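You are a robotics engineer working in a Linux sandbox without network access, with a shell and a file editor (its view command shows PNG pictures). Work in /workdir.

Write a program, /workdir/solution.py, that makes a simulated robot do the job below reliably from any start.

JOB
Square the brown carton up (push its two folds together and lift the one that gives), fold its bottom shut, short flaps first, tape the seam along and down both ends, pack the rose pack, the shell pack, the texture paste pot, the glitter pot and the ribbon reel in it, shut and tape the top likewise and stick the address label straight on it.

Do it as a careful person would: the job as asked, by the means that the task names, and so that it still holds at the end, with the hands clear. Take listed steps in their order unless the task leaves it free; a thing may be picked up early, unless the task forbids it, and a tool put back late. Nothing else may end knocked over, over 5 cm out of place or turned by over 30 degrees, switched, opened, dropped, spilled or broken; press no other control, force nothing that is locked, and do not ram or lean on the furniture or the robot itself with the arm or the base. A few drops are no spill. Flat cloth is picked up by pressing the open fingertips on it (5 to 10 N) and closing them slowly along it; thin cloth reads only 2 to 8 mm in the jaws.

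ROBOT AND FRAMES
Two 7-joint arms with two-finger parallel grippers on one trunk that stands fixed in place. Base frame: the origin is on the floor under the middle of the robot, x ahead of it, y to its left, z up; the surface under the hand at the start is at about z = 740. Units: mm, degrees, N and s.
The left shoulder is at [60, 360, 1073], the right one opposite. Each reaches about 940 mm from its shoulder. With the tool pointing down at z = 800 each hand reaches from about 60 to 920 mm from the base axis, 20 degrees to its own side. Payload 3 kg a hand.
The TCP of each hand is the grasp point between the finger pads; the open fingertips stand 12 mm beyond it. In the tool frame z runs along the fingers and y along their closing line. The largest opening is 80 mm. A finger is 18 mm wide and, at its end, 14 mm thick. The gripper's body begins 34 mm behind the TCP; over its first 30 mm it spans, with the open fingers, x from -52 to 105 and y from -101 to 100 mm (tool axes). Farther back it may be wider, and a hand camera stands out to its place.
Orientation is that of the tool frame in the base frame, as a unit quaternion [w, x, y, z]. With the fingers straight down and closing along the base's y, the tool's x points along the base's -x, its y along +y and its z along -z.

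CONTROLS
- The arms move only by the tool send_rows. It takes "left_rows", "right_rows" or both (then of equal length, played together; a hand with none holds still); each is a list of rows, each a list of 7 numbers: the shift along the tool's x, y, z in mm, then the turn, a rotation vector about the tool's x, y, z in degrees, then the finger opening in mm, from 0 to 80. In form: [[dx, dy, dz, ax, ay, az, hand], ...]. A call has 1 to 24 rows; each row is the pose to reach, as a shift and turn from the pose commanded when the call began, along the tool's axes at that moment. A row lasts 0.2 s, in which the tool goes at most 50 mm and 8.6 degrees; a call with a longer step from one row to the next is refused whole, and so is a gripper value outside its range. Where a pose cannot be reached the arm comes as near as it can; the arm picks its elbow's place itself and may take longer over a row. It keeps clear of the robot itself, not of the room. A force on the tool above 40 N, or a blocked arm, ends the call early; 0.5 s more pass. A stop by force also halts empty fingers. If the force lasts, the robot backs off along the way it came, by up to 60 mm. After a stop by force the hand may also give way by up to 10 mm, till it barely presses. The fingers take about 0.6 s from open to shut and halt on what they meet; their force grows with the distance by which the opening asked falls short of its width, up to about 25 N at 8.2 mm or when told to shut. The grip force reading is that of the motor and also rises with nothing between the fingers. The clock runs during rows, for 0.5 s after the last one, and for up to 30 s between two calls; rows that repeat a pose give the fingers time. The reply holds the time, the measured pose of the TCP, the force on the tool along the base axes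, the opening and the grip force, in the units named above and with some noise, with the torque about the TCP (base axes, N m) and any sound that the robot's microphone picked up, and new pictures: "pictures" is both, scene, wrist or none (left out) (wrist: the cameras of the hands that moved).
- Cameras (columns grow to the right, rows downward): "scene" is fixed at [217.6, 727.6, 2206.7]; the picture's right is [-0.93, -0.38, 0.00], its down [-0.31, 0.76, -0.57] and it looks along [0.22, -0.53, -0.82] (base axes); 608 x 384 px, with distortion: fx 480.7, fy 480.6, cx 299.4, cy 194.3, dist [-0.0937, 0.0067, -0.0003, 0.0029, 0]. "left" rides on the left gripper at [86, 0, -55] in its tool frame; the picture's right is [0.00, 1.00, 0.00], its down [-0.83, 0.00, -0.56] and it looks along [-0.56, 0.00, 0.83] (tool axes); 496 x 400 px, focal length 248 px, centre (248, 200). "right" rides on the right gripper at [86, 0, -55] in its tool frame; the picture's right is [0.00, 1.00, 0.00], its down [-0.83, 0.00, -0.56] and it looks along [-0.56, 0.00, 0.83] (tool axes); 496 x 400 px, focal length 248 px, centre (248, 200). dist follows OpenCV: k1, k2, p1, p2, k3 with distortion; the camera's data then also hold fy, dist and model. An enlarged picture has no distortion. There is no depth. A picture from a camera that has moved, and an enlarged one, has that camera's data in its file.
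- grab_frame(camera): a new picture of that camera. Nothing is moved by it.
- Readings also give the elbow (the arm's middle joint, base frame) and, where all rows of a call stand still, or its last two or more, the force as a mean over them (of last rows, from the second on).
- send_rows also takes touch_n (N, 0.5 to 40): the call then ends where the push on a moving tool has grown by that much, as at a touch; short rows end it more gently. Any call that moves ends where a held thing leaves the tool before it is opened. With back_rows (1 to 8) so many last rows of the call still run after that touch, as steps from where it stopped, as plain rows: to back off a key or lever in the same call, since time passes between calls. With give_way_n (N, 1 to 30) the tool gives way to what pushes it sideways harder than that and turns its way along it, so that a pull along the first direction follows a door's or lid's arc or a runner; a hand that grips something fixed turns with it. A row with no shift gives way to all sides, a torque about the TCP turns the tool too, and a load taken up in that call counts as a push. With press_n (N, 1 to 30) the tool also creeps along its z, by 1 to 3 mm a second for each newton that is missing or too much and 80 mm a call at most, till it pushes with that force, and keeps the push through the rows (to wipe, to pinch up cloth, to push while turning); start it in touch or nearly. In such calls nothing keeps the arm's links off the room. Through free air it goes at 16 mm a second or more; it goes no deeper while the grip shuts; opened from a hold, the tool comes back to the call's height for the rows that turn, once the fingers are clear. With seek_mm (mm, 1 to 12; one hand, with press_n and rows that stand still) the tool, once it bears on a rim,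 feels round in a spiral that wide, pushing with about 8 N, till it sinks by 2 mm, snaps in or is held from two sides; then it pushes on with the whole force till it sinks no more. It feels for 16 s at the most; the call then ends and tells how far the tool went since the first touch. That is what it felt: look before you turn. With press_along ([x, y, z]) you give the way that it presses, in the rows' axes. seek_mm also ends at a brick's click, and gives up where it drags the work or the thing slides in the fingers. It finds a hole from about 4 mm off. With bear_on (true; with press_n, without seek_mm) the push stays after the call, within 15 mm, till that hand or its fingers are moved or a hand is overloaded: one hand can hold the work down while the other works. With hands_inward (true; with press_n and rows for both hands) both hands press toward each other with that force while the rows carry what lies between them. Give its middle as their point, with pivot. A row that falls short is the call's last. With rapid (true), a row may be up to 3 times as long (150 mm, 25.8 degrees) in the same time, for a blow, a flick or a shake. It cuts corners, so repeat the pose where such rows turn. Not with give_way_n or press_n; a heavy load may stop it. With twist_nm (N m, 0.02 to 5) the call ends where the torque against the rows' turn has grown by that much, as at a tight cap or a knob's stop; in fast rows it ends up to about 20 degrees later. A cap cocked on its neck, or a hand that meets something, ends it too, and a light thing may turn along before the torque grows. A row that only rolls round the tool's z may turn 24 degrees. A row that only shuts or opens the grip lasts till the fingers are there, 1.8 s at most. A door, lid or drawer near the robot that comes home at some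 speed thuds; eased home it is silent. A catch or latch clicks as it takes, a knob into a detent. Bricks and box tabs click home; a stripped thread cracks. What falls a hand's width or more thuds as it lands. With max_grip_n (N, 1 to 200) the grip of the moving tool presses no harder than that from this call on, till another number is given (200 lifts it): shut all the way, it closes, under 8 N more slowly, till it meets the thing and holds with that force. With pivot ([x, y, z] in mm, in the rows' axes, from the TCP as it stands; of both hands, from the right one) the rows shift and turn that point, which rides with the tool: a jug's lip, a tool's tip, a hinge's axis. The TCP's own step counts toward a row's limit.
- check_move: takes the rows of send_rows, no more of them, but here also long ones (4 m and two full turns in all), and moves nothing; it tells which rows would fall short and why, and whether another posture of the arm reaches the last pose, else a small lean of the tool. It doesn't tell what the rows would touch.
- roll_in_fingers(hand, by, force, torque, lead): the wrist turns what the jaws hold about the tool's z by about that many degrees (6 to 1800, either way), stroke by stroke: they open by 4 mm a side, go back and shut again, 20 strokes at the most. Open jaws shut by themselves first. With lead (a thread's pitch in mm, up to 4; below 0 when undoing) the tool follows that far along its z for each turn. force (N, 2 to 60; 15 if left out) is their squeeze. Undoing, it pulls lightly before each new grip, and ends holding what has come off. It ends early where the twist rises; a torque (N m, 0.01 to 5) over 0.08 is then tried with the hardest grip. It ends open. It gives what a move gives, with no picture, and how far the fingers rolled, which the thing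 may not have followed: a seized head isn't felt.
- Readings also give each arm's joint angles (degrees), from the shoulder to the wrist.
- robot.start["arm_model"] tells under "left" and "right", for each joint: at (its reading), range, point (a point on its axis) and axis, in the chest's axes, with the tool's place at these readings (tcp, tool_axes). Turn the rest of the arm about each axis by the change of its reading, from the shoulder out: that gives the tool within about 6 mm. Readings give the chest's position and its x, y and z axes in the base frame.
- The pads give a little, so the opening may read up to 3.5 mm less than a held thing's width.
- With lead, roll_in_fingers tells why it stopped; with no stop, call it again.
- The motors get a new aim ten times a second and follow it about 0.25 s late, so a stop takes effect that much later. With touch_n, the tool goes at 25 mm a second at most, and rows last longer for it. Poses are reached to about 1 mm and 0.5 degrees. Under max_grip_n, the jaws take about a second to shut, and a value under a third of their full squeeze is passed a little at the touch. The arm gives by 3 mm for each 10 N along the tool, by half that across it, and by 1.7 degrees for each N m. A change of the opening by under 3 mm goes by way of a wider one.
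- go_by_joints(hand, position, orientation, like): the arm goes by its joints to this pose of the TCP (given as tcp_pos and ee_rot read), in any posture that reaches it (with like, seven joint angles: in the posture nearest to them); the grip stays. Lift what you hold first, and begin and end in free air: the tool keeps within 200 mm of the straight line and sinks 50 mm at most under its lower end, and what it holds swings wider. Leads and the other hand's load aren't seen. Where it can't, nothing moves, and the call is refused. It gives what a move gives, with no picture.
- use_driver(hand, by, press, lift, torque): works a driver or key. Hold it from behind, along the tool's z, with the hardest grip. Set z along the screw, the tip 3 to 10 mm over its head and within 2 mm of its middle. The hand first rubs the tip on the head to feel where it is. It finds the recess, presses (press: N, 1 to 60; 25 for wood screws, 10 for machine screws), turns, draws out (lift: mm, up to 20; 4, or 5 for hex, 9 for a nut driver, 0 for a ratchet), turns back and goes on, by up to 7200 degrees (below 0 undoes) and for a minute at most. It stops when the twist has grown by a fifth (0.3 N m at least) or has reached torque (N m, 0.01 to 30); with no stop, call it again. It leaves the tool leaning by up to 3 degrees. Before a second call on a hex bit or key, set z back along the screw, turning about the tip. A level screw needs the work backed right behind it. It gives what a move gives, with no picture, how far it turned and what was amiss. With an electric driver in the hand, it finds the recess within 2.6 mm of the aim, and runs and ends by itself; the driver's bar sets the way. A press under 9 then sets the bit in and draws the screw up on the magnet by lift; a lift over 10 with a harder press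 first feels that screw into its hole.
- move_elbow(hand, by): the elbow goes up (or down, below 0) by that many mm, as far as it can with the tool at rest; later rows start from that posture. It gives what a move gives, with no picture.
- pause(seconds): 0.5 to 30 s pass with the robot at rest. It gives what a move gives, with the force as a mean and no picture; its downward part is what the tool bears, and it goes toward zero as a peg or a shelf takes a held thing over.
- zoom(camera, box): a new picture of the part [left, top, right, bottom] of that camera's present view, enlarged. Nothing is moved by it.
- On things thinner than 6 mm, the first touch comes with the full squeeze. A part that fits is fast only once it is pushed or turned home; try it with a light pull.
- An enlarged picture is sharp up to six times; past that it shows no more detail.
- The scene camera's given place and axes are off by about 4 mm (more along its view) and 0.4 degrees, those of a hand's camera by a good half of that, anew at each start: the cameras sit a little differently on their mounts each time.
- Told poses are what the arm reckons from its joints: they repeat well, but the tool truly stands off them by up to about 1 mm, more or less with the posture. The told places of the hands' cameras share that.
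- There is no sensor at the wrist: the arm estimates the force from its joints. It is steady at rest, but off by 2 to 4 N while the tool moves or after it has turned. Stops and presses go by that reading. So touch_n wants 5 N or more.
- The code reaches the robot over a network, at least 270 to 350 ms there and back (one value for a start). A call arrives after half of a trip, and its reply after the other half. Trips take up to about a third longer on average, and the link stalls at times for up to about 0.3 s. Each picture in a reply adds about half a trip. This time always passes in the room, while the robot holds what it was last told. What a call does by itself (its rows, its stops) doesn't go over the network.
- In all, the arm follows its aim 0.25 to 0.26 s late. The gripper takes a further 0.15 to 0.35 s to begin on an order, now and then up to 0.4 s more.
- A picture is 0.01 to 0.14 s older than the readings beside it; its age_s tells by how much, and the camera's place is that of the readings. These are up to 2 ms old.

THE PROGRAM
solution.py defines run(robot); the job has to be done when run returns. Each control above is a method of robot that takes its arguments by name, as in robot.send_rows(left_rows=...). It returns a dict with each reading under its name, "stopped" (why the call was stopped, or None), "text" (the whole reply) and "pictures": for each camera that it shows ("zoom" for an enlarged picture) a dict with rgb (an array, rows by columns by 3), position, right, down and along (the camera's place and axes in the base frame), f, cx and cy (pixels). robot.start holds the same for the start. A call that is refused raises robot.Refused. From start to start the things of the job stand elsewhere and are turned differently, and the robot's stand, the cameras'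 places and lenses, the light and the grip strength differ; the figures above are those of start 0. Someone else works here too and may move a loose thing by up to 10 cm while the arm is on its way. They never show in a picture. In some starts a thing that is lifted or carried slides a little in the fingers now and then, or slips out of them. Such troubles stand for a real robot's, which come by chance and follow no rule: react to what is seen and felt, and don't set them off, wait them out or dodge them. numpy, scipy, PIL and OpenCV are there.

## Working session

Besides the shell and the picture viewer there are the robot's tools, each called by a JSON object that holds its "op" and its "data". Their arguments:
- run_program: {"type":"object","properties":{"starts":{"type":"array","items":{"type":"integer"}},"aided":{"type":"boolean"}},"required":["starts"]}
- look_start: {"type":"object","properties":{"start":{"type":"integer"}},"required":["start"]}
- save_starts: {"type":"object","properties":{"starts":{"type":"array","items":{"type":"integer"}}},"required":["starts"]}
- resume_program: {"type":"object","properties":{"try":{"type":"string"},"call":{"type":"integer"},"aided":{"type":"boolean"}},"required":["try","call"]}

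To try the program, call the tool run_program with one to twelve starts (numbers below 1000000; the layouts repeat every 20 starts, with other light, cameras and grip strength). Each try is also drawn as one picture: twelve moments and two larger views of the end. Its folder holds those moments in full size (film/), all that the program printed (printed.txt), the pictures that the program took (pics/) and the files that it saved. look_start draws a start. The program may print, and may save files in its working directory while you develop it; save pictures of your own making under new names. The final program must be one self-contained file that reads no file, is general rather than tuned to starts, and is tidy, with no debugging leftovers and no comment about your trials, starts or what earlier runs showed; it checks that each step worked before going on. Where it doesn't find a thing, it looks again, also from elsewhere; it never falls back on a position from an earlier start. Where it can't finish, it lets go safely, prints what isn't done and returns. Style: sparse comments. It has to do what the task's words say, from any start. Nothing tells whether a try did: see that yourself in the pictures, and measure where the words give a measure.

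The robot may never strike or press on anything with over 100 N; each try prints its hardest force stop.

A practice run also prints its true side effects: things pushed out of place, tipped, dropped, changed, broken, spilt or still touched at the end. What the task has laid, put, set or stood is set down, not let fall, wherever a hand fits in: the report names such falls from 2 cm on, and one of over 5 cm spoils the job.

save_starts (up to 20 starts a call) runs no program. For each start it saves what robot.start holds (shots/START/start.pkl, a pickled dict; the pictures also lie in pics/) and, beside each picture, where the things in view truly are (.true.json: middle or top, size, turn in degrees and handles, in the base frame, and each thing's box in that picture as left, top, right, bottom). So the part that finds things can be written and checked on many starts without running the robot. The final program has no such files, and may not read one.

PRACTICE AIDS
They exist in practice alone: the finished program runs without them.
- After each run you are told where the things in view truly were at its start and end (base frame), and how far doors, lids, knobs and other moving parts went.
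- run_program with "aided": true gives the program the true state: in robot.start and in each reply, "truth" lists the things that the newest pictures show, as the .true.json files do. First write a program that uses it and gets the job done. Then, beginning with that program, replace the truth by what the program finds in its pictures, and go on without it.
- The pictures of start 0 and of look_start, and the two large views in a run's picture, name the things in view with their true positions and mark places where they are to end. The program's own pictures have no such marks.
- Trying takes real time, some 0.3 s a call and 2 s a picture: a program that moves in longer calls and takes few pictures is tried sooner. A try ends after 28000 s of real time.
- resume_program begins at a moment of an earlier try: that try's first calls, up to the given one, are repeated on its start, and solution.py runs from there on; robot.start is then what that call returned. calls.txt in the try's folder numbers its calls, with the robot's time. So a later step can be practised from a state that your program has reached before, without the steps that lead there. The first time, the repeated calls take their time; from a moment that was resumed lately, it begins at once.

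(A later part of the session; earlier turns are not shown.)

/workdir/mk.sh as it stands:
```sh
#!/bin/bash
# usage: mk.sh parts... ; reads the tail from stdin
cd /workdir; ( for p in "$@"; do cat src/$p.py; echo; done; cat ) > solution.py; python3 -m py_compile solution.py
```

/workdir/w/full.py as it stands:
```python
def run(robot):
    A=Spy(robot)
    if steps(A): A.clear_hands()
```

```bash
cd /workdir && sed -n 381,800p src/job.py
```

```text
            self.see_box(level + ON_BOTTOM, size=(201, 145, 2))
            if all(self.see_tape(level, end) for end in (-1, 1)):
                return
            self.park('right')
        raise Stuck('the tape does not stick')

    def see_tape(self, level, end):
        R = touch(Z, end * self.box.a, -10)[1]
        self.ready('right', [(self.box.at(end * 250, 0, 300 + 0.6 * level) - R @ LENS, R)])
        return is_taped(self.shot('right'), self.box.place(z=level + ON_BOTTOM), end)

    def use_gun(self, level):
        rolled = False
        for _ in range(4):
            with suppress(Slipped):
                self.take_gun()
                if not rolled:
                    away = self.roll_tape(level)
                    rolled = True
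                    self.move('left', *self.press(level, 0, 100, 130, 90))
                    self.park('left')
                    self.path({'right': away})
                return self.put_back('right')
        raise Stuck('the tape gun keeps slipping')

    def roll_tape(self, level):
        """Rolls the tape up the far end, along the seam and down the near end, cuts it, and tells the way back."""
        box, droop, out = self.box, 0, 0

        def roller(a, z, lean, b=0):
            head, back = box.a * sin(lean) - Z * cos(lean), box.a * cos(lean) + Z * sin(lean)
            R = tool(box.b * cos(droop) + head * sin(droop), -head)
            return box.at(a, b, level + z) - 166 * head + 32.5 * back - out * box.b, R, 0

        def roll(*ways, speed=50):
            self.path({'right': [roller(*w) for w in ways]}, speed=speed, spin=20, hold=2)
            return self.heard('rip')

        self.path({'right': [GUN_HIGH, roller(125, 255 - level, 30, -100), roller(135, 110, 0, -20)]}, hold=2)
        self.aim['right'] = self.pose('right')
        # At both ends the way lies inside the wall: the gun gives in the grip, and that sets the push.
        depth, steep = (np.interp(self.last['right_grip_force'], (20, 30), span) for span in ((19, 9), (70, 62)))
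        for _ in range(4):
            seen = gun_in_hand(self.shot('right'), *self.pose('right'))
            if not seen or seen[0] > 5:
                # The side of the carton pushes a drooped head straight.
                droop = 0
                roll((60, 110, 0, -175), (60, 25, 0, -175), speed=200)
                roll((60, 25, 0, -101))
                roll((60, 25, 0, -130), (60, 110, 0, -130), (135, 110, 0), speed=120)
                continue
            droop, out = seen
            roll((135, 80, 0), (128, -2, 0), speed=120)
            if roll((115 - depth, -2, 0), (115 - 1.4 * depth, 46, 0), speed=35):
                break
            roll((135, 46, 0), (135, 110, 0), speed=120)
            depth += 5
        else:
            raise Stuck('the tape does not take hold')
        roll((112, 56, 6), (110, 78, 22), (90, 78, 30))
        if not self.move('right', *roller(90, 52, 30), touch_n=7, speed=15):
            raise Stuck('the roller does not meet the flaps')
        self.aim['right'] = self.pose('right')
        top = self.pos('right')[2] - roller(90, 0, 30)[0][2]
        roll((90, top - 3, 30), (50, top - 4, 30))
        self.path({'left': [self.press(level, *w) for w in ((-72, 0, 25, 40), (-50, 55, 25, 65), (0, 58, 25, 90), (0, 58, 8, 90))]}, speed=100)
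        self.bear('left', 18)
        roll((50, top - 5, 30), (-99, top - 8, 45), (-106, top - 3, 48), (-116, top - 2, 58), (-123, top - 16, steep))
        roll((-123, top - 18, steep), (-111, top - 18, steep), (-105, top - 58, steep), speed=25)
        roll((-114, top - 58, 42), (-145, top - 52, 42), (-145, 130, 30), speed=100)
        return [roller(125, 255 - level, 30, -100), GUN_HIGH]

    def turn_over(self):
        box, goal = self.see_box(ON_FLAPS + ON_BOTTOM, size=(201, 145, 2)), self.station
        halfway = goal.place(deg=-12)
        self.tip_over(box.place(-15, 0, ON_FLAPS), halfway.place(z=118.5), 73.5, -30, 185)
        self.box = halfway.place(-33)
        box = self.see_box(207, size=(170, 145, 3))
        self.tip_over(box.place(9, 0, 103.5), goal.place(z=ON_BOTTOM + 24), 73.5, -60, 145)
        self.box = goal
        self.see_box(ON_BOTTOM + ON_FLAPS, (ON_BOTTOM + ON_FLAPS - 4,) * 2)

    def outside(self, h, level, deg, gap=0):
        """The shut fingers on the outside of a long flap that leans inward by deg."""
        side = SIDE[h] * self.box.b
        up, out = Z * cos(deg) - side * sin(deg), Z * sin(deg) + side * cos(deg)
        R = tool(-Z - side, side)
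        point = self.box.at(z=level + LONG_HINGE) + side * HALF_WIDE + up * (55 - max(deg, 0) / 9)
        return point + out * (1.75 + gap + 9 * abs(R[:, 0] @ out)) - 12 * R[:, 2], R, 0

    def spread(self):
        """Bends both long top flaps outward, to let a hand down to the rim."""
        def inside(h, deg, z=0):
            side = SIDE[h] * self.box.b
            return touch(self.box.at(z=ON_BOTTOM + LONG_HINGE + 55 * cos(deg) + 1.75 * sin(deg) + z)
                         + side * (HALF_WIDE + 55 * sin(deg) - 1.75 * cos(deg)), side, 20)

        for h in HANDS[::-1]:
            self.grip[h] = 0
            self.ready(h, [inside(h, 20, 90), inside(h, -14), inside(h, 100)])
        self.path({h: [inside(h, -14, 40), inside(h, -14)] for h in HANDS}, speed=100)
        self.path({h: [inside(h, deg) for deg in (0, 15, 30, 45, 60, 75, 90, 100)] for h in HANDS}, speed=60, hold=1)
        self.path({h: [inside(h, deg, z) for deg, z in ((75, 2), (50, 2), (45, 130))] for h in HANDS}, speed=120)
        self.see_spread()

    def note_things(self, shot, wanted=None):
        """Notes where the label and the goods outside the carton are, and tells which ones the shot shows."""
        found = {name: find_good(shot, name, vec(*shot.eye[:2], TABLE + 6 + GOODS[name][3]), 420, self.box)
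                 for name in GOODS if name not in self.packed}
        if wanted in found:
            found[wanted] = found[wanted] or find_fallen(shot, wanted, self.box)
        found[LABEL] = find_label(shot, vec(*shot.eye[:2], TABLE + LABEL_HEIGHT), 520)
        found = {name: top for name, top in found.items() if top and in_sight(shot, top.mid, self.box)}
        self.things.update(found)
        return found

    def hunt(self, name):
        near = [top.mid for other, top in self.things.items() if other == name or name not in self.things]
        eyes = [vec(self.bench.front + x, y, 1170) for y in (100, 330, -200, -480) for x in (230, 80)]
        for eye in ([np.mean(near, axis=0) + vec(-20, 0, 300)] if near else []) + eyes:
            h = 'left' if eye[1] > -110 else 'right'
            self.park(OTHER[h])
            if name in self.note_things(self.peer(h, eye), name):
                return self.things[name]
        return None

    def find(self, name):
        top = self.hunt(name)
        if not top:
            raise Stuck('the %s is not to be seen' % name)
        return top

    def berth(self, name, z=0):
        a, lean = BERTHS[name][:2]
        R = touch(Z, -np.sign(a) * self.box.a, lean)[1]
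        return self.box.at(a, 0, ON_BOTTOM * 2 - 46 * cos(lean) + 19 * abs(sin(lean)) + z) - 12 * R[:, 2], R

    def blocks(self, but=None):
        """The goods and the label's feeder as obstacles."""
        blocks = []
        for name, place in self.things.items():
            if name == LABEL:
                blocks += [(place, (35, 20), 10), (place.place(38), (50, 50), 10)]
            elif name != but:
                a, b = np.array(GOODS[name][1:3]) / 2
                blocks.append((place, (0, 0), a) if a == b else (place, (a - 5, b - 5), 5))
        return blocks

    def grips(self, name):
        """The ways to grip a thing: the side, lean and sway of the hand, the depth, offset and width, and a cost."""
        (_, length, width, height), (_, lean, hang, depth, offset) = GOODS[name], BERTHS[name]
        if self.things[name].fallen:
            return [(deg, tilt, 0, 14 if hang else width / 2 + 4, 0, across, -tilt / 10) for tilt in (10, -20, -32, -45)
                    for deg, across in ((0, height), (180, height), (90, length), (270, length)) if across < 60]
        if hang:
            return [(deg, lean - tilt, sway, depth, offset, width, abs(sway) - tilt / 2)
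                    for deg in (0, 180) for tilt in np.linspace(hang, lean, 4) for sway in (0, -4, 4, -8, 8)]
        return [(deg, tilt, 0, depth, 0, width, (lean - tilt) / 2) for deg in range(0, 360, 15) for tilt in (lean, -25)]

    def plan_pick(self, name):
        """The hand, the poses and the width for taking a thing so that it hangs as wanted in the carton."""
        top, options = self.things[name], []
        blocks = self.blocks(name) + [(self.box.place(z=150), (92, 120), 10), (self.box.place(z=172), (95, 65), 10), TABLE_TOP]
        for deg, tilt, sway, depth, offset, width, cost in self.grips(name):
            side = heading(top.deg + deg)
            R = turn(side, sway) @ touch(Z, side, tilt)[1]
            p = top.mid - depth * Z - offset * side - 12 * R[:, 2]
            room = clearance(hand_points(p, R, width + 14), blocks)
            options.append((cost - 4 * min(room, 6) - 0.1 * min(room, 20), p, R, width))
        for _, p, R, width in sorted(options, key=lambda o: o[0]):
            for tip in (-15, 10):
                look = touch(Z, heading(azimuth(R[:, 0])), tip)[1]
                poses = [(top.mid + z * Z - 35 * look[:, 0], look) for z in (230, 95)]
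                if clearance(hand_points(*poses[1], 80), blocks) < 5:
                    poses[1] = poses[1][0] + 65 * Z, look
                poses += [(p, R), (p + 230 * Z, R), self.berth(name, 190), self.berth(name)]
                spare, h = max((self.chain[h].follow(poses)[1], h) for h in HANDS)
                if spare > 8:
                    return h, poses, width
        raise Stuck('the %s is out of reach' % name)

    def feel(self, h, name, R):
        """Looks at a thing from close by, touches its top, and tells how far that is from where it was thought to be."""
        top = self.things[name]
        now = find_good(self.shot(h), name, top.mid, 120, self.box)
        if not top.near(now, 14):
            raise Missed
        on_top = now.mid - R @ vec(-9 * np.sign(R[2, 0]), 0, 12)
        self.path({h: [(on_top + 50 * Z, R, 0), (on_top + 6 * Z,)]}, speed=100, hold=1)
        if not self.move(h, on_top - 12 * Z, touch_n=6, speed=10):
            raise Missed
        lower = min(self.pos(h)[2] - on_top[2], 0)
        self.move(h, on_top + 15 * Z, speed=100)
        return now.mid - top.mid + lower * Z

    def take(self, name):
        """Takes a thing up and tells with which hand."""
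        top = self.find(name)
        if top.fallen:
            top = self.find(name)
        h, poses, width = self.plan_pick(name)
        p, R = poses[2]
        self.park(OTHER[h])
        self.grip[h] = 80
        self.ready(h, poses)
        if top.fallen:
            before, opening = p - 70 * R[:, 2], width + 22
        else:
            self.move(h, *poses[1])
            p = p + self.feel(h, name, R)
            before, opening = p + 26 * Z, width + 14
        self.move(h, before, R, opening, speed=100, hold=3)
        if not self.move(h, p, touch_n=10):
            self.move(h, grip=0, hold=2, max_grip_n=GENTLE)
            if abs(self.width(h) + 1.5 - width) < 5 or top.fallen and self.width(h) > 20:
                self.taken_at[h] = p, R
                self.path({h: [(before,), (vec(*before[:2], p[2] + 230),)]}, speed=150)
                return h
            self.move(h, grip=opening, hold=2)
        self.move(h, before)
        raise Missed

    def stow(self, h, name):
        self.move(h, *self.berth(name, 190), speed=150)
        self.move(h, *self.berth(name, 45), speed=100)
        self.move(h, *self.berth(name, -8), touch_n=13)
        width = self.width(h)
        del self.taken_at[h]
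        self.move(h, grip=width + 9, hold=3)
        self.move(h, *self.berth(name, 190), max_grip_n=FIRM)
        return width > 20

    def see_spread(self, h='right'):
        self.park(OTHER[h])
        self.see_box(148, (170, 170), (206, 256, 8), h)

    def pack(self, name):
        for _ in range(6):
            h, stowed = 'right', False
            try:
                with suppress(Slipped):
                    h = self.take(name)
                    stowed = self.stow(h, name)
            except Missed:
                continue
            self.see_spread(h)
            if lies_in(self.view, self.box, name) or stowed and not self.hunt(name):
                self.packed.append(name)
                del self.things[name]
                return
        raise Stuck('the %s could not be packed' % name)

    def raise_flaps(self):
        self.see_spread()
        for h in HANDS[::-1]:
            self.grip[h] = 0
            p, R, _ = self.outside(h, ON_BOTTOM, -52, 25)
            aside = p + SIDE[h] * self.box.b * 25
            self.ready(h, [(aside + 150 * Z, R), (p, R), self.outside(h, ON_BOTTOM, 48)])
            self.path({h: [(aside + 20 * Z,), (p,)]}, speed=120)
        self.path({h: [self.outside(h, ON_BOTTOM, deg) for deg in np.linspace(-52, 14, 7)] for h in HANDS}, speed=50, hold=1)
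        self.path({h: [self.outside(h, ON_BOTTOM, -10, 40)] for h in HANDS}, speed=100)
        self.park('left')
        self.see_box(ON_BOTTOM + ON_FLAPS, (ON_BOTTOM + ON_FLAPS - 4,) * 2)

    def peel(self, goal):
        for _ in range(5):
            sheet = self.find(LABEL)
            self.ready('left', [nip(sheet, -70, 200, 35), nip(sheet, -70, 0, 35), nip(sheet, -12, 140, 35),
                                nip(goal, 0, 110, 50), nip(goal, -24, 11, 50)])
            self.move('left', *nip(sheet, -70, 70, 35))
            if not sheet.near(find_label(self.shot('left'), sheet.mid, 130), 10):
                continue
            self.move('left', *nip(sheet, -70, 0, 35, 36), speed=100)
            self.move('left', *nip(sheet, -30, 0, 35), speed=40)
            self.path({'left': [nip(sheet, -28, 7, 35, 20), nip(sheet, -28, 8, 35, 5)]}, speed=20, hold=3)
            self.move('left', grip=0, hold=5, give_way_n=4)
            self.path({'left': [nip(sheet, a, z, 35) for a, z in ((-27, 14), (-24, 24), (-19, 36), (-13, 52))]}, speed=25)
            self.move('left', *nip(sheet, -12, 140, 35), speed=150)
            if not sheet.near(find_label(self.shot('left'), sheet.mid, 130), 10):
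                return
        raise Stuck('the label does not come off its feeder')

    def label(self):
        def dab(a, z, b=0, bearing=-45, tilt=35):
            return touch(goal.at(a, b, z), heading(goal.deg + bearing), tilt)

        goal = self.box.place(-3, 33, 2 * ON_BOTTOM)
        self.peel(goal)
        self.path({'left': [nip(goal, 2, 110, 50), nip(goal, 2, 70, 50)]}, speed=150)
        self.grip['right'] = 0
        self.ready('right', [dab(130, 130), dab(30, 0), dab(-30, 0, 0, -90, 0)])
        self.move('right', *dab(100, 70))
        self.path({'left': [nip(goal, a, z, 50) for a, z in ((2, 59), (-8, 50), (-17, 35), (-22.5, 21), (-24.5, 12.5))]},
                  speed=25, hold=1)
        self.path({'right': [dab(60, 25), dab(28, 8)]}, speed=80)
        self.move('right', *dab(28, -3), speed=15, hold=2)
        self.move('left', *nip(goal, -21, 16, 50, 10), hold=3)
        self.move('left', *nip(goal, -55, 28, 50), speed=20)
        self.path({'left': [nip(goal, -70, 60, 50), nip(goal.place(0, 260), -70, 150, 50)]})
        self.park('left')
        for a, b in ((0, 14), (-30, 14), (-30, -14), (0, -14), (30, -14), (30, 14)):
            self.path({'right': [(self.aim['right'][0] + 14 * Z,), dab(a, 6, b, -90, 0)]}, speed=80, hold=1)
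            self.move('right', *dab(a, -3, b, -90, 0), speed=12, hold=2)
        self.see_box(2 * ON_BOTTOM, size=(201, 145, 2))
        sheet = find_label(self.view, goal.mid, 130)
        if not goal.near(sheet, 30) or abs(wrap(sheet.deg - self.box.deg, 180)) > 5:
            raise Stuck('the label does not lie straight on the carton')

    def clear_hands(self):
        for h in HANDS * 2:
            with suppress(Stuck, self.robot.Refused):
                self.put_back(h)
                self.park(h)

    def steps(self):
        return [('finding the carton and the tape gun', self.survey),
                ('laying the carton ready', self.slide_flat),
                ('squaring it up', self.square),
                ('standing it up', self.stand_up),
                ('folding the bottom', self.fold, ON_FLAPS),
                ('taping the bottom', self.tape, ON_FLAPS),
                ('turning it over', self.turn_over),
                ('opening the top', self.spread),
                *[('packing the ' + name, self.pack, name) for name in GOODS],
                ('raising the top flaps', self.raise_flaps),
                ('folding the top', self.fold, ON_BOTTOM),
                ('taping the top', self.tape, ON_BOTTOM),
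                ('sticking the label on', self.label)]
```

```bash
cd /workdir && cat src/see.py && cat src/spy.py && ./mk.sh core kin see job dbg spy < w/full.py
```

```text
TABLE = 740.0
LENS = vec(86, 0, -55)
PAD = vec(45, 38.6, 94.3)

# Colours as (red - green, blue - green) in log units, relative to the table's wood.
WHITE, PINK, BLUE, PURPLE = vec(-.20, .28), vec(.02, .24), vec(-.50, .44), vec(-.16, .52)
MINT, YELLOW = vec(-.61, .19), vec(-.11, -.30)

# Telling colour, length, width and height.
GOODS = {'rose pack': (PINK, 80, 50, 30), 'shell pack': (BLUE, 70, 45, 26), 'texture paste pot': (MINT, 52, 52, 40),
         'glitter pot': (YELLOW, 38, 38, 38), 'ribbon reel': (PURPLE, 52, 52, 26)}


def heading(deg):
    return turn(Z, deg) @ X


def azimuth(v):
    return float(np.degrees(np.arctan2(v[1], v[0])))


def wrap(deg, period=360):
    return (deg + period / 2) % period - period / 2


def disc(r):
    return cv2.getStructuringElement(cv2.MORPH_ELLIPSE, (2 * int(r) + 1,) * 2)


class Place:
    """A level frame: a lies along its heading and b to the left of that."""

    skew, width, fallen = 0.0, 0.0, False

    def __init__(self, mid, deg, z):
        self.mid, self.deg = vec(mid[0], mid[1], z), deg
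        self.a, self.b = heading(deg), heading(deg + 90)

    def at(self, a=0.0, b=0.0, z=0.0):
        return self.mid + a * self.a + b * self.b + z * Z

    def place(self, a=0.0, b=0.0, z=0.0, deg=0.0):
        return Place(self.at(a, b), self.deg + deg, self.mid[2] + z)

    def near(self, other, within):
        return other is not None and np.linalg.norm(other.mid - self.mid) < within


def lens_offset(pics):
    """How far a hand camera sits off its told place, in its own axes, from where it sees the open finger pads."""
    grey = np.max([np.asarray(p['rgb'], np.float32).max(axis=2) for p in pics], axis=0)
    f, cx, cy = (pics[0][k] for k in ('f', 'cx', 'cy'))
    rays = []
    for s in (-1, 1):
        u, v = int(cx + s * f * PAD[0] / PAD[2]) - 45, int(cy + f * PAD[1] / PAD[2]) - 55
        part = cv2.GaussianBlur(grey[v:v + 110, u:u + 90], (0, 0), 0.8)
        dark = np.median(part[45:65, 37:53])
        mask = cv2.morphologyEx(np.uint8(part < dark + 0.45 * (np.median(part) - dark)), cv2.MORPH_OPEN, disc(2))
        rims = cv2.findContours(mask, cv2.RETR_EXTERNAL, cv2.CHAIN_APPROX_NONE)[0]
        m = cv2.moments(max(rims, key=cv2.contourArea)) if rims else {'m00': 0}
        if not 1500 < m['m00'] * (248 / f) ** 2 < 2900:
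            return None
        rays.append(vec((u + 0.5 + m['m10'] / m['m00'] - cx) / f, (v + 0.5 + m['m01'] / m['m00'] - cy) / f, 1))
    if abs(rays[0][1] - rays[1][1]) > 0.015:
        return None
    return PAD * vec(0, 1, 1) - (rays[0] + rays[1]) * PAD[0] / (rays[1][0] - rays[0][0])


class Shot:
    """A hand camera's picture as brightness and two colour differences, all relative to the wood."""

    def __init__(self, pic, opening, offset, wood=None):
        self.axes = np.array([pic['right'], pic['down'], pic['along']], float)
        self.eye = np.array(pic['position'], float) + offset @ self.axes
        self.f, self.centre = pic['f'], vec(pic['cx'], pic['cy']) - 0.5
        r, g, b = np.log(np.asarray(pic['rgb'], np.float32) + 8).transpose(2, 0, 1)
        tone = np.dstack([g, r - g, b - g])
        hidden = np.zeros(g.shape, np.uint8)
        for s in (-1, 1):
            u = 1.08 * opening - 3
            finger = [(u, 272), (1.2 * u + 52, 272), (1.5 * u + 125, 345), (1.8 * u + 150, 400), (u + 20, 400), (u, 350)]
            cv2.fillPoly(hidden, [np.int32([(self.centre[0] + s * x, y) for x, y in finger])], 1)
        soft = cv2.blur(tone, (5, 5))[hidden == 0]
        brown = soft[(soft[:, 1] - soft[:, 2] > 0.3) & (np.abs(soft[:, 1] + soft[:, 2] + 0.1) < 0.2)]
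        base = np.median(brown if len(brown) > 500 else soft, axis=0)
        self.wood = base[1:] if wood is None else wood
        self.tone = tone - np.float32([base[0], *self.wood])
        self.tone[hidden > 0] = np.nan

    def at(self, points):
        """The tones seen at these points (rows x columns x 3); nan where they are out of sight."""
        d = (points - self.eye) @ self.axes.T
        uv = np.float32(self.centre + self.f * d[..., :2] / np.maximum(d[..., 2:], 1))
        return cv2.remap(self.tone, uv[..., 0], uv[..., 1], cv2.INTER_LINEAR, borderValue=(np.nan,) * 3)


class Plan:
    """A shot laid out on the level plane at height z."""

    def __init__(self, shot, z, low=(200, -950), high=(1100, 600), step=2.0):
        self.low, self.step, self.z = np.array(low[:2], float), step, z
        x, y = np.meshgrid(np.arange(low[0], high[0], step), np.arange(low[1], high[1], step))
        self.points = np.dstack([x, y, np.full_like(x, z)])
        tone = shot.at(self.points)
        self.seen = np.isfinite(tone[..., 0])
        self.tone = np.nan_to_num(tone)
        self.light, self.red, self.blue = self.tone.transpose(2, 0, 1)

    def like(self, colour, within):
        return np.hypot(self.red - colour[0], self.blue - colour[1]) < within

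    def on_wood(self, mask, part):
        """Whether a patch is wholly in sight, with wood round that part of it."""
        near, around = (cv2.dilate(mask, disc(r / self.step)) > mask for r in (4, 20))
        return self.seen[near].all() and (self.like((-.03, 0), 0.16) & self.seen)[around].mean() > part

    def patches(self, mask, close=0, clean=0, least=100):
        """(middle, long side, short side, heading of the long side, mask) of each patch."""
        mask = cv2.morphologyEx(np.uint8(mask), cv2.MORPH_CLOSE, disc(close / self.step))
        cv2.drawContours(mask, cv2.findContours(mask, cv2.RETR_EXTERNAL, cv2.CHAIN_APPROX_SIMPLE)[0], -1, 1, -1)
        mask = cv2.morphologyEx(mask, cv2.MORPH_OPEN, disc(clean / self.step))
        for rim in cv2.findContours(mask, cv2.RETR_EXTERNAL, cv2.CHAIN_APPROX_SIMPLE)[0]:
            if cv2.contourArea(rim) * self.step ** 2 >= least:
                mid, (w, h), deg = cv2.minAreaRect(rim)
                yield (vec(*(self.low + self.step * np.array(mid)), self.z), self.step * max(w, h), self.step * min(w, h),
                       deg + 90 * (h > w), cv2.drawContours(np.zeros_like(mask), [rim], 0, 1, -1))


def cardness(tone):
    """About 1 on brown card, which is a shade greener than the wood, and about 0 on all else."""
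    green, warm = -tone[..., 1] - tone[..., 2], tone[..., 1] - tone[..., 2]
    return np.clip(green / 0.05, -0.4, 1.6) * np.clip((warm + 0.2) / 0.1, 0, 1)


def spot_card(shot, z, size, near, within, headings):
    """The rough middle and heading of a level rectangle of card, and how well it stands out."""
    step = 4.0
    r = int(np.hypot(*size) / 2 / step) + 6
    plan = Plan(shot, z, near - within - r * step, near + within + r * step, step / 2)
    card = cv2.resize(cardness(cv2.blur(plan.tone, (3, 3))), None, fx=0.5, fy=0.5, interpolation=cv2.INTER_AREA)
    x, y = np.meshgrid(*[np.arange(-r, r + 1) * step] * 2)
    best = (-1,)
    for deg in headings:
        c, s, _ = heading(deg)
        out = np.maximum(np.abs(x * c + y * s) - size[0] / 2, np.abs(y * c - x * s) - size[1] / 2)
        inner, outer = (out < 0) & (out > -18), (out > 0) & (out < 18)
        fit = cv2.matchTemplate(card, np.float32(inner / inner.sum() - outer / outer.sum()), cv2.TM_CCORR)
        _, score, _, at = cv2.minMaxLoc(fit)
        if score > best[0]:
            best = score, vec(*(plan.low + step * (np.array(at) + r + 0.25)), z), deg
    return best


def edge_pair(shot, mid, deg, length, gap, reach=10.0, slack=3.0, swing=5.0, slope=0.0):
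    """Two parallel card edges, gap apart and about deg in heading: their sideways shift, heading, gap and strength."""
    along, across = heading(deg), heading(deg + 90)
    pixel = np.linalg.norm(shot.eye - mid) / shot.f
    s = np.linspace(-length / 2, length / 2, 60)
    pad = int(2 * (slack + 8 * pixel))
    t = np.arange(-int(2 * reach) - pad, int(2 * reach) + pad + 1) / 2
    best = (-np.inf,)
    for lean in np.arange(-swing, swing + 0.1, 0.5):
        sides = []
        for side in (-1, 1):
            offset = side * gap / 2 / np.cos(np.radians(lean)) + t + s[:, None] * np.tan(np.radians(lean))
            tone = shot.at(mid + side * slope / 2 * Z + s[:, None, None] * along + offset[..., None] * across)
            hue = -side * gaussian_filter1d(cardness(tone), 4 * pixel, order=1) * 10 * pixel
            light = gaussian_filter1d(tone[..., 0], 1.4 * pixel, order=1) * 3.5 * pixel
            light = np.abs(np.nan_to_num(light).reshape(5, 12, -1).mean(axis=1))
            sides.append(np.nan_to_num(hue).mean(axis=0) + 0.6 * (light / (light + 0.08)).mean(axis=0))
        for d in range(-int(2 * slack), int(2 * slack) + 1):
            one, other = np.roll(sides[0], d)[pad:-pad], np.roll(sides[1], -d)[pad:-pad]
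            both = one + other - 0.15 * (d / 2 / slack) ** 2
            k = np.argmax(both)
            if both[k] > best[0]:
                best = both[k], t[pad + k], deg + lean, gap + d, min(one[k], other[k])
    return best[1:]


def find_flat(shot, near=vec(650, -250, 0), within=300):
    """The flat carton's middle and its heading from the left fold to the right one."""
    score, mid, deg = spot_card(shot, TABLE + 8, (343, 241), near, within, range(0, 180, 3))
    if score < 0.35:
        return None
    shift, lean, _, _ = edge_pair(shot, mid, deg, 320, 241)
    mid = mid + shift * heading(deg + 90)
    shift, deg, _, _ = edge_pair(shot, mid, lean - 90, 220, 340.5, slack=1.5, swing=2)
    mid, deg = mid + shift * heading(lean), deg + 90
    s, t = np.meshgrid(np.arange(18, 44), np.r_[-112:-58:2, 58:112:2])
    slots = [np.nan_to_num(shot.at(mid - s[..., None] * heading(d) + t[..., None] * heading(d + 90))[..., 0])
             for d in (deg, deg + 180)]
    depth = [np.mean(np.median(v, axis=1) - v.min(axis=1)) for v in slots]
    return Place(mid, wrap(deg + 180 * np.argmax(depth)), TABLE) if abs(depth[0] - depth[1]) > 0.08 else None


def find_box(shot, near, within, size, sides, ends):
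    """The carton seen from above, where its outline lies at these heights along the sides and at both ends."""
    above = shot.eye[2] - TABLE
    outline = size[0] * (above - sides) / (above - np.mean(ends)), size[1]
    score, mid, deg = spot_card(shot, TABLE + sides, outline, near.mid, within, near.deg + np.arange(-45, 46, 3))
    shift, lean, width, one = edge_pair(shot, mid, deg, size[0] - 30, size[1], reach=16, slack=size[2])
    mid = vec(*(mid + shift * heading(deg + 90))[:2], TABLE + np.mean(ends))
    shift, deg, _, _ = edge_pair(shot, mid, lean - 90, 122, size[0], 22, 1.5, 9, ends[1] - ends[0])
    box = Place(mid + shift * heading(lean), lean, TABLE)
    box.skew, box.width = deg + 90 - lean, width
    return box if score > 0.3 and one > 0.3 else None


def find_gun(shot):
    """The middle of the tape roll and the heading from the handle to the head."""
    def teal(z):
        plan = Plan(shot, z, step=1.5)
        return list(plan.patches((plan.red < -0.6) & (plan.blue > 0.05), close=3, clean=4, least=1200))

    for hub, long, short, *_ in teal(TABLE + 55):
        if 62 < short and long < 84:
            for mid, long, short, deg, _ in teal(TABLE + 38):
                deg += 180 * ((hub - mid) @ heading(deg) < 0)
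                if long > 85 and short < 50 and np.linalg.norm((hub - 122 * heading(deg) - 27 * heading(deg + 90) - mid)[:2]) < 30:
                    return Place(hub, wrap(deg), TABLE)
    return None


def gun_in_hand(shot, p, R):
    """The gun's droop about the closing line and its place along the fingers, from the handle's apparent width."""
    rows = np.arange(10, 260, 2)
    tone = shot.tone[rows]
    widths = ((tone[..., 1] < -0.45) & (tone[..., 2] > 0)).sum(axis=1)
    if widths.min() < 40 or tone[:, int(shot.centre[0]), 0].min() < -1.8:
        return None
    sound = np.abs(np.polyval(siegelslopes(widths, rows), rows) - widths) < 2.5
    widths = np.polyval(np.polyfit(rows[sound], widths[sound], 1), rows)
    rays = shot.axes[2] + np.outer((rows - shot.centre[1]) / shot.f, shot.axes[1])
    x, _, z = ((shot.eye + rays * (22 * shot.f / widths)[:, None] - p) @ R).T
    slope, height = np.polyfit(x, z, 1)
    return -np.degrees(np.arctan(slope)) - 1, height + 9.5


def is_taped(shot, top, end):
    """Whether tape lies on that half of the seam and runs at least 35 mm down that end."""
    def stripe(points):
        tone = shot.at(np.array(points)[:, None] + np.arange(-60, 61, 2)[:, None] * top.b)
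        return np.nanmedian(tone[:, 23:38], axis=1) - np.nanmedian(tone[:, np.r_[:11, -11:0]], axis=1)

    seam = stripe([top.at(end * a) for a in range(0, 90, 3)])
    tail = stripe([top.at(end * (HALF_LONG + CARD / 2), 0, -z) for z in range(14, 36, 3)])
    return np.mean(np.linalg.norm(seam, axis=1) > 0.1) > 0.8 and np.all(tail[:, 1] - tail[:, 2] > 0.2)


def find_front(shot):
    """The x of the table's front edge."""
    plan = Plan(shot, TABLE, (220, -700), (640, 100))
    rise = np.abs(plan.light[:, 3:] - plan.light[:, :-3]) * (plan.seen[:, 3:] & plan.seen[:, :-3])
    return 223.0 + 2 * np.argmax(np.median(rise, axis=0))


def in_sight(shot, point, box):
    """Whether the line of sight to a point passes the carton and its spread flaps."""
    line = point + (shot.eye - point) * np.linspace(0, 0.7, 40)[:, None]
    a, b, z = np.abs((line - box.mid) @ np.c_[box.a, box.b, Z]).T
    return not np.any((a < 105) & (z < 170) & (b < np.interp(z, (100, 148, 152), (75, 128, 75))))


def find_good(shot, name, near, within, box):
    """A thing's top face at about the height of near, headed along its long side."""
    colour, length, width, _ = GOODS[name]
    plan = Plan(shot, near[2], near - within, near + within, 1.0 if within > 150 else 0.5)
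    pot = name.endswith('pot')
    tinted = plan.like(colour, 0.2 if pot else 0.14)
    face = tinted if pot else tinted | plan.like(WHITE, 0.11) | plan.like((WHITE + colour) / 2, 0.11)
    found = []
    for *_, mask in plan.patches(face & plan.seen & (plan.light > -1.2), close=3, clean=6, least=500):
        bright = plan.light > np.percentile(plan.light[mask > 0], 85) - (0.22 if pot else 0.45)
        for mid, long, short, deg, top in plan.patches((mask > 0) & bright, close=4, clean=7, least=500):
            misfit = abs(long - length) + abs(short - width)
            if misfit < 20 and tinted[top > 0].mean() > 0.05 and plan.on_wood(top, 0.3) and in_sight(shot, mid, box):
                unround = np.mean(np.linalg.norm(plan.points[top > 0] - mid, axis=1) > plan.step * np.sqrt(top.sum() / np.pi))
                if length > width or within < 150 or unround < 0.06:
                    found.append((misfit, Place(mid, deg, near[2])))
    return min(found, key=lambda f: f[0])[1] if found else None


def find_fallen(shot, name, box):
    """The top of a thing that lies on its side, headed along the longer side of its outline."""
    colour, length, width, height = GOODS[name]
    plan = Plan(shot, TABLE + 3 + width / 2, shot.eye - 260, shot.eye + 260, 1.0)
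    white = plan.like(WHITE, 0.14) & (plan.light > -0.8)
    tinted = plan.like(colour, 0.2) & (plan.light > -1.1) & ~white & ~plan.like((0, 0), 0.16)
    if name.endswith('pot'):
        for *_, sheet in plan.patches(white, close=2, clean=20):
            white &= cv2.dilate(sheet, disc(4)) == 0
    body = cv2.medianBlur(np.uint8(tinted | white if name.endswith('pot') else tinted), 3)
    for mid, long, short, deg, mask in plan.patches(body, close=4, clean=8, least=500):
        if (abs(long - length) + abs(short - height) < 20 and tinted[mask > 0].mean() > 0.2
                and plan.on_wood(mask, 0.5) and in_sight(shot, mid, box)):
            top = Place(mid, deg, TABLE + 3 + width)
            top.fallen = True
            return top
    return None


def lies_in(shot, box, name):
    plan = Plan(shot, TABLE + 50, box.mid - 130, box.mid + 130, 1.0)
    inside = np.all(np.abs((plan.points - box.mid) @ np.c_[box.a, box.b]) < (100, 70), axis=2)
    return cv2.erode(np.uint8(plan.like(GOODS[name][0], 0.14) & inside), np.ones((2, 2))).sum() > 220


def find_label(shot, near, within):
    """The label at the height of near, headed along its long side and away from the robot."""
    plan = Plan(shot, near[2], near - within, near + within, 1.0 if within > 150 else 0.5)
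    for *_, mask in plan.patches(plan.like(WHITE, 0.13) & (plan.light > -1.2), close=3, clean=12, least=4000):
        bright = plan.light > np.percentile(plan.light[mask > 0], 95) - 0.4
        for mid, long, short, deg, _ in plan.patches((mask > 0) & bright, close=3, clean=12, least=4000):
            if abs(long - 92) < 8 and abs(short - 62) < 8:
                return Place(mid, wrap(deg, 180), near[2])
    return None


class Bench:
    """How much room the table leaves between the things on it."""

    def __init__(self, shots, front, flat):
        self.front = front
        plans = [Plan(shot, TABLE, step=4.0) for shot in shots]
        self.low, points = plans[0].low, plans[0].points
        free = (np.abs((points - flat.mid) @ flat.a) < 180) & (np.abs((points - flat.mid) @ flat.b) < 130)
        free |= points[..., 0] < front + 8
        board = False
        for plan in plans:
            light, red, blue = cv2.blur(plan.tone, (3, 3)).transpose(2, 0, 1)
            board |= (red + blue < -0.02) & (red - blue < -0.05) & (np.hypot(red, blue) < 0.2)
            free |= plan.seen & (np.hypot(red, blue) < 0.14) & (light > -0.8)
        taken = cv2.morphologyEx(np.uint8(~free), cv2.MORPH_OPEN, disc(2))
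        taken |= cv2.morphologyEx(np.uint8(~free | board), cv2.MORPH_OPEN, disc(2)) & cv2.dilate(taken, disc(6))
        self.room = 4 * cv2.distanceTransform(1 - taken, cv2.DIST_L2, 5)

    def spots(self, margin, nearest):
        return np.array([(x, y) for x in np.arange(max(self.front + margin, nearest), 700, 10) for y in range(-440, -120, 8)])

    def clear(self, mids, deg, points):
        """For each middle, the least distance to a thing from these points about it."""
        at = np.reshape(mids, (-1, 1, 2)) + np.array(points) @ turn(Z, deg)[:2, :2].T
        i, j = np.clip(np.int32((at - self.low) / 4 + 0.5), 0, np.array(self.room.shape[::-1]) - 1).transpose(2, 0, 1)
        return self.room[j, i].min(axis=1)


def field(a0, a1, b0, b1):
    return [(a, b) for a in np.linspace(a0, a1, int((a1 - a0) / 25) + 2) for b in np.linspace(b0, b1, int((b1 - b0) / 25) + 2)]

import traceback
NAMES='survey slide square stand fold1 tape1 flip spread rose shell paste glitter reel lift fold2 tape2 label'.split()
_gih=gun_in_hand
def gun_in_hand(shot,p,R):
    r=_gih(shot,p,R); x=T(Spy.me.rep,'teal tape gun'); print('    in hand',r,x and (R.T@(x['centre']-p),x['tilt']),'grip',Spy.me.last['right_grip_force']); return r
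class Link:
    def __init__(s,robot):
        s.r=robot; s.Refused=robot.Refused; s.start=dict(robot.start); s.n=0
        if 'arm_model' not in s.start: s.start.update(ARM0)
    def __getattr__(s,k):
        def f(**a):
            r=getattr(s.r,k)(**a); s.n+=1
            if k in('send_rows','go_by_joints','move_elbow'):
                st=[x for x in traceback.extract_stack()[:-1] if x.name not in('play','path','move','steps','run','<module>','_run_code','_run_module_as_main')]
                t='%d t%.0f %s'%(s.n,r['time'],'/'.join(x.name for x in st[-3:])+':%d'%st[-1].lineno if st else '')+(' JUMP' if k!='send_rows' else '')
                u=''
                for h in HANDS:
                    if h+'_rows' in a or a.get('hand')==h:
                        t+=' | %s %s F%s w%.1f'%(h[0],np.round(r[h+'_tcp_pos']).astype(int),np.round(r.get(h+'_mean force',r[h+'_force'])).astype(int),r[h+'_grip_width'])
                        q=np.array(r[h+'_joint angles']); w=Spy.me.chain[h].forward(q[None])[2][0,4,2]-TABLE; u+=' %s%s%d%s'%(h[0],q.round().astype(int),w,' LOW'*int(w<150))
                t+=' ##'+u
                print('  .',t.replace(' ##',' '+' '.join(l for l in r['text'].split('\n') if l.startswith('heard'))+'##')); note(r)
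            return r
        return f
class Spy(Packer):
    count=0
    def __init__(self,robot):
        super().__init__(Link(robot)); self.where={}; Spy.me=self
    def picture(self,h):
        self.rep=self.robot.grab_frame(camera=h); p=self.rep['pictures'][h]; self.count+=1
        st=[x.name for x in traceback.extract_stack()[:-1] if x.name not in('steps','run','<module>','_run_code','_run_module_as_main','shot','peer')]
        pickle.dump(dict(p,truth=self.rep.get('truth'),lens=self.lens[h],wood=self.wood[h],opening=self.width(h),hand=h,step=self.step,by=st,poses={k:self.pose(k) for k in HANDS},near=getattr(self,'box',None) and self.box.__dict__),open('p%02d.pkl'%self.count,'wb'))
        print('  p%d'%self.count,h,'/'.join(st))
        for x in self.rep.get('truth') or []:
            if x['name'] in list(GOODS)+[LABEL,'teal tape gun','order board','label feeder','carton leaflet']:
                c=np.array(x['centre']); o=self.where.get(x['name'])
                if o is not None and np.linalg.norm(c-o)>4: print('    moved',x['name'],o,'->',c,x['yaw'],x['tilt'],x['foot_top_z'])
                self.where[x['name']]=c
        return p
    def see_flat(self):
        r=super().see_flat(); tell(self.rep,'flat',r); return r
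    def see_box(self,*a,**k):
        r=super().see_box(*a,**k); tell(self.rep,'w%.0f'%r.width,r); return r
    def spy(self,tag,name=None):
        r=zoomat(self,'right',self.box.at(0,33,115),150,name) if name else self.robot.grab_frame(camera='left')
        x=T(r,LABEL)
        if x: print('   ',tag,x['centre'],x['yaw'],x['tilt'],x['foot_top_z'])
    def mark(self,name):
        print('==',name,'t=%.1f'%self.last['time'])
        d={k:(('P',v.mid.tolist(),float(v.deg),float(v.skew)) if isinstance(v,Place) else v) for k,v in self.__dict__.items() if k in ('lens','wood','box','gun','packed','station','grip')}
        d['things']={k:(v.mid.tolist(),float(v.deg)) for k,v in self.things.items()}
        d['front']=self.bench.front
        pickle.dump(d,open('st_%s.pkl'%name,'wb'))
    def restore(self,b):
        d=pickle.loads(b); self.bench=Bench.__new__(Bench); self.bench.front=d.pop('front')
        self.things={k:Place(m,g,m[2]) for k,(m,g) in d.pop('things',{}).items()}
        for k,v in d.items(): setattr(self,k,Place(v[1],v[2],v[1][2]) if isinstance(v,tuple) else v)
        self.box.skew=d['box'][3]; self.step='x'
def steps(A,a='survey',b='label'):
    for name,(_,f,*k) in list(zip(NAMES,A.steps()))[NAMES.index(a):NAMES.index(b)+1]:
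        A.step=name
        try: f(*k)
        except Exception as e:
            print('FAILED',name,repr(e),'/'.join('%s:%d'%(x.name,x.lineno) for x in traceback.extract_tb(e.__traceback__)[1:]))
            for c in ('scene','left','right'): tell(snap(A,c,'f0'+c))
            return False
        A.mark(name)
    return True
```

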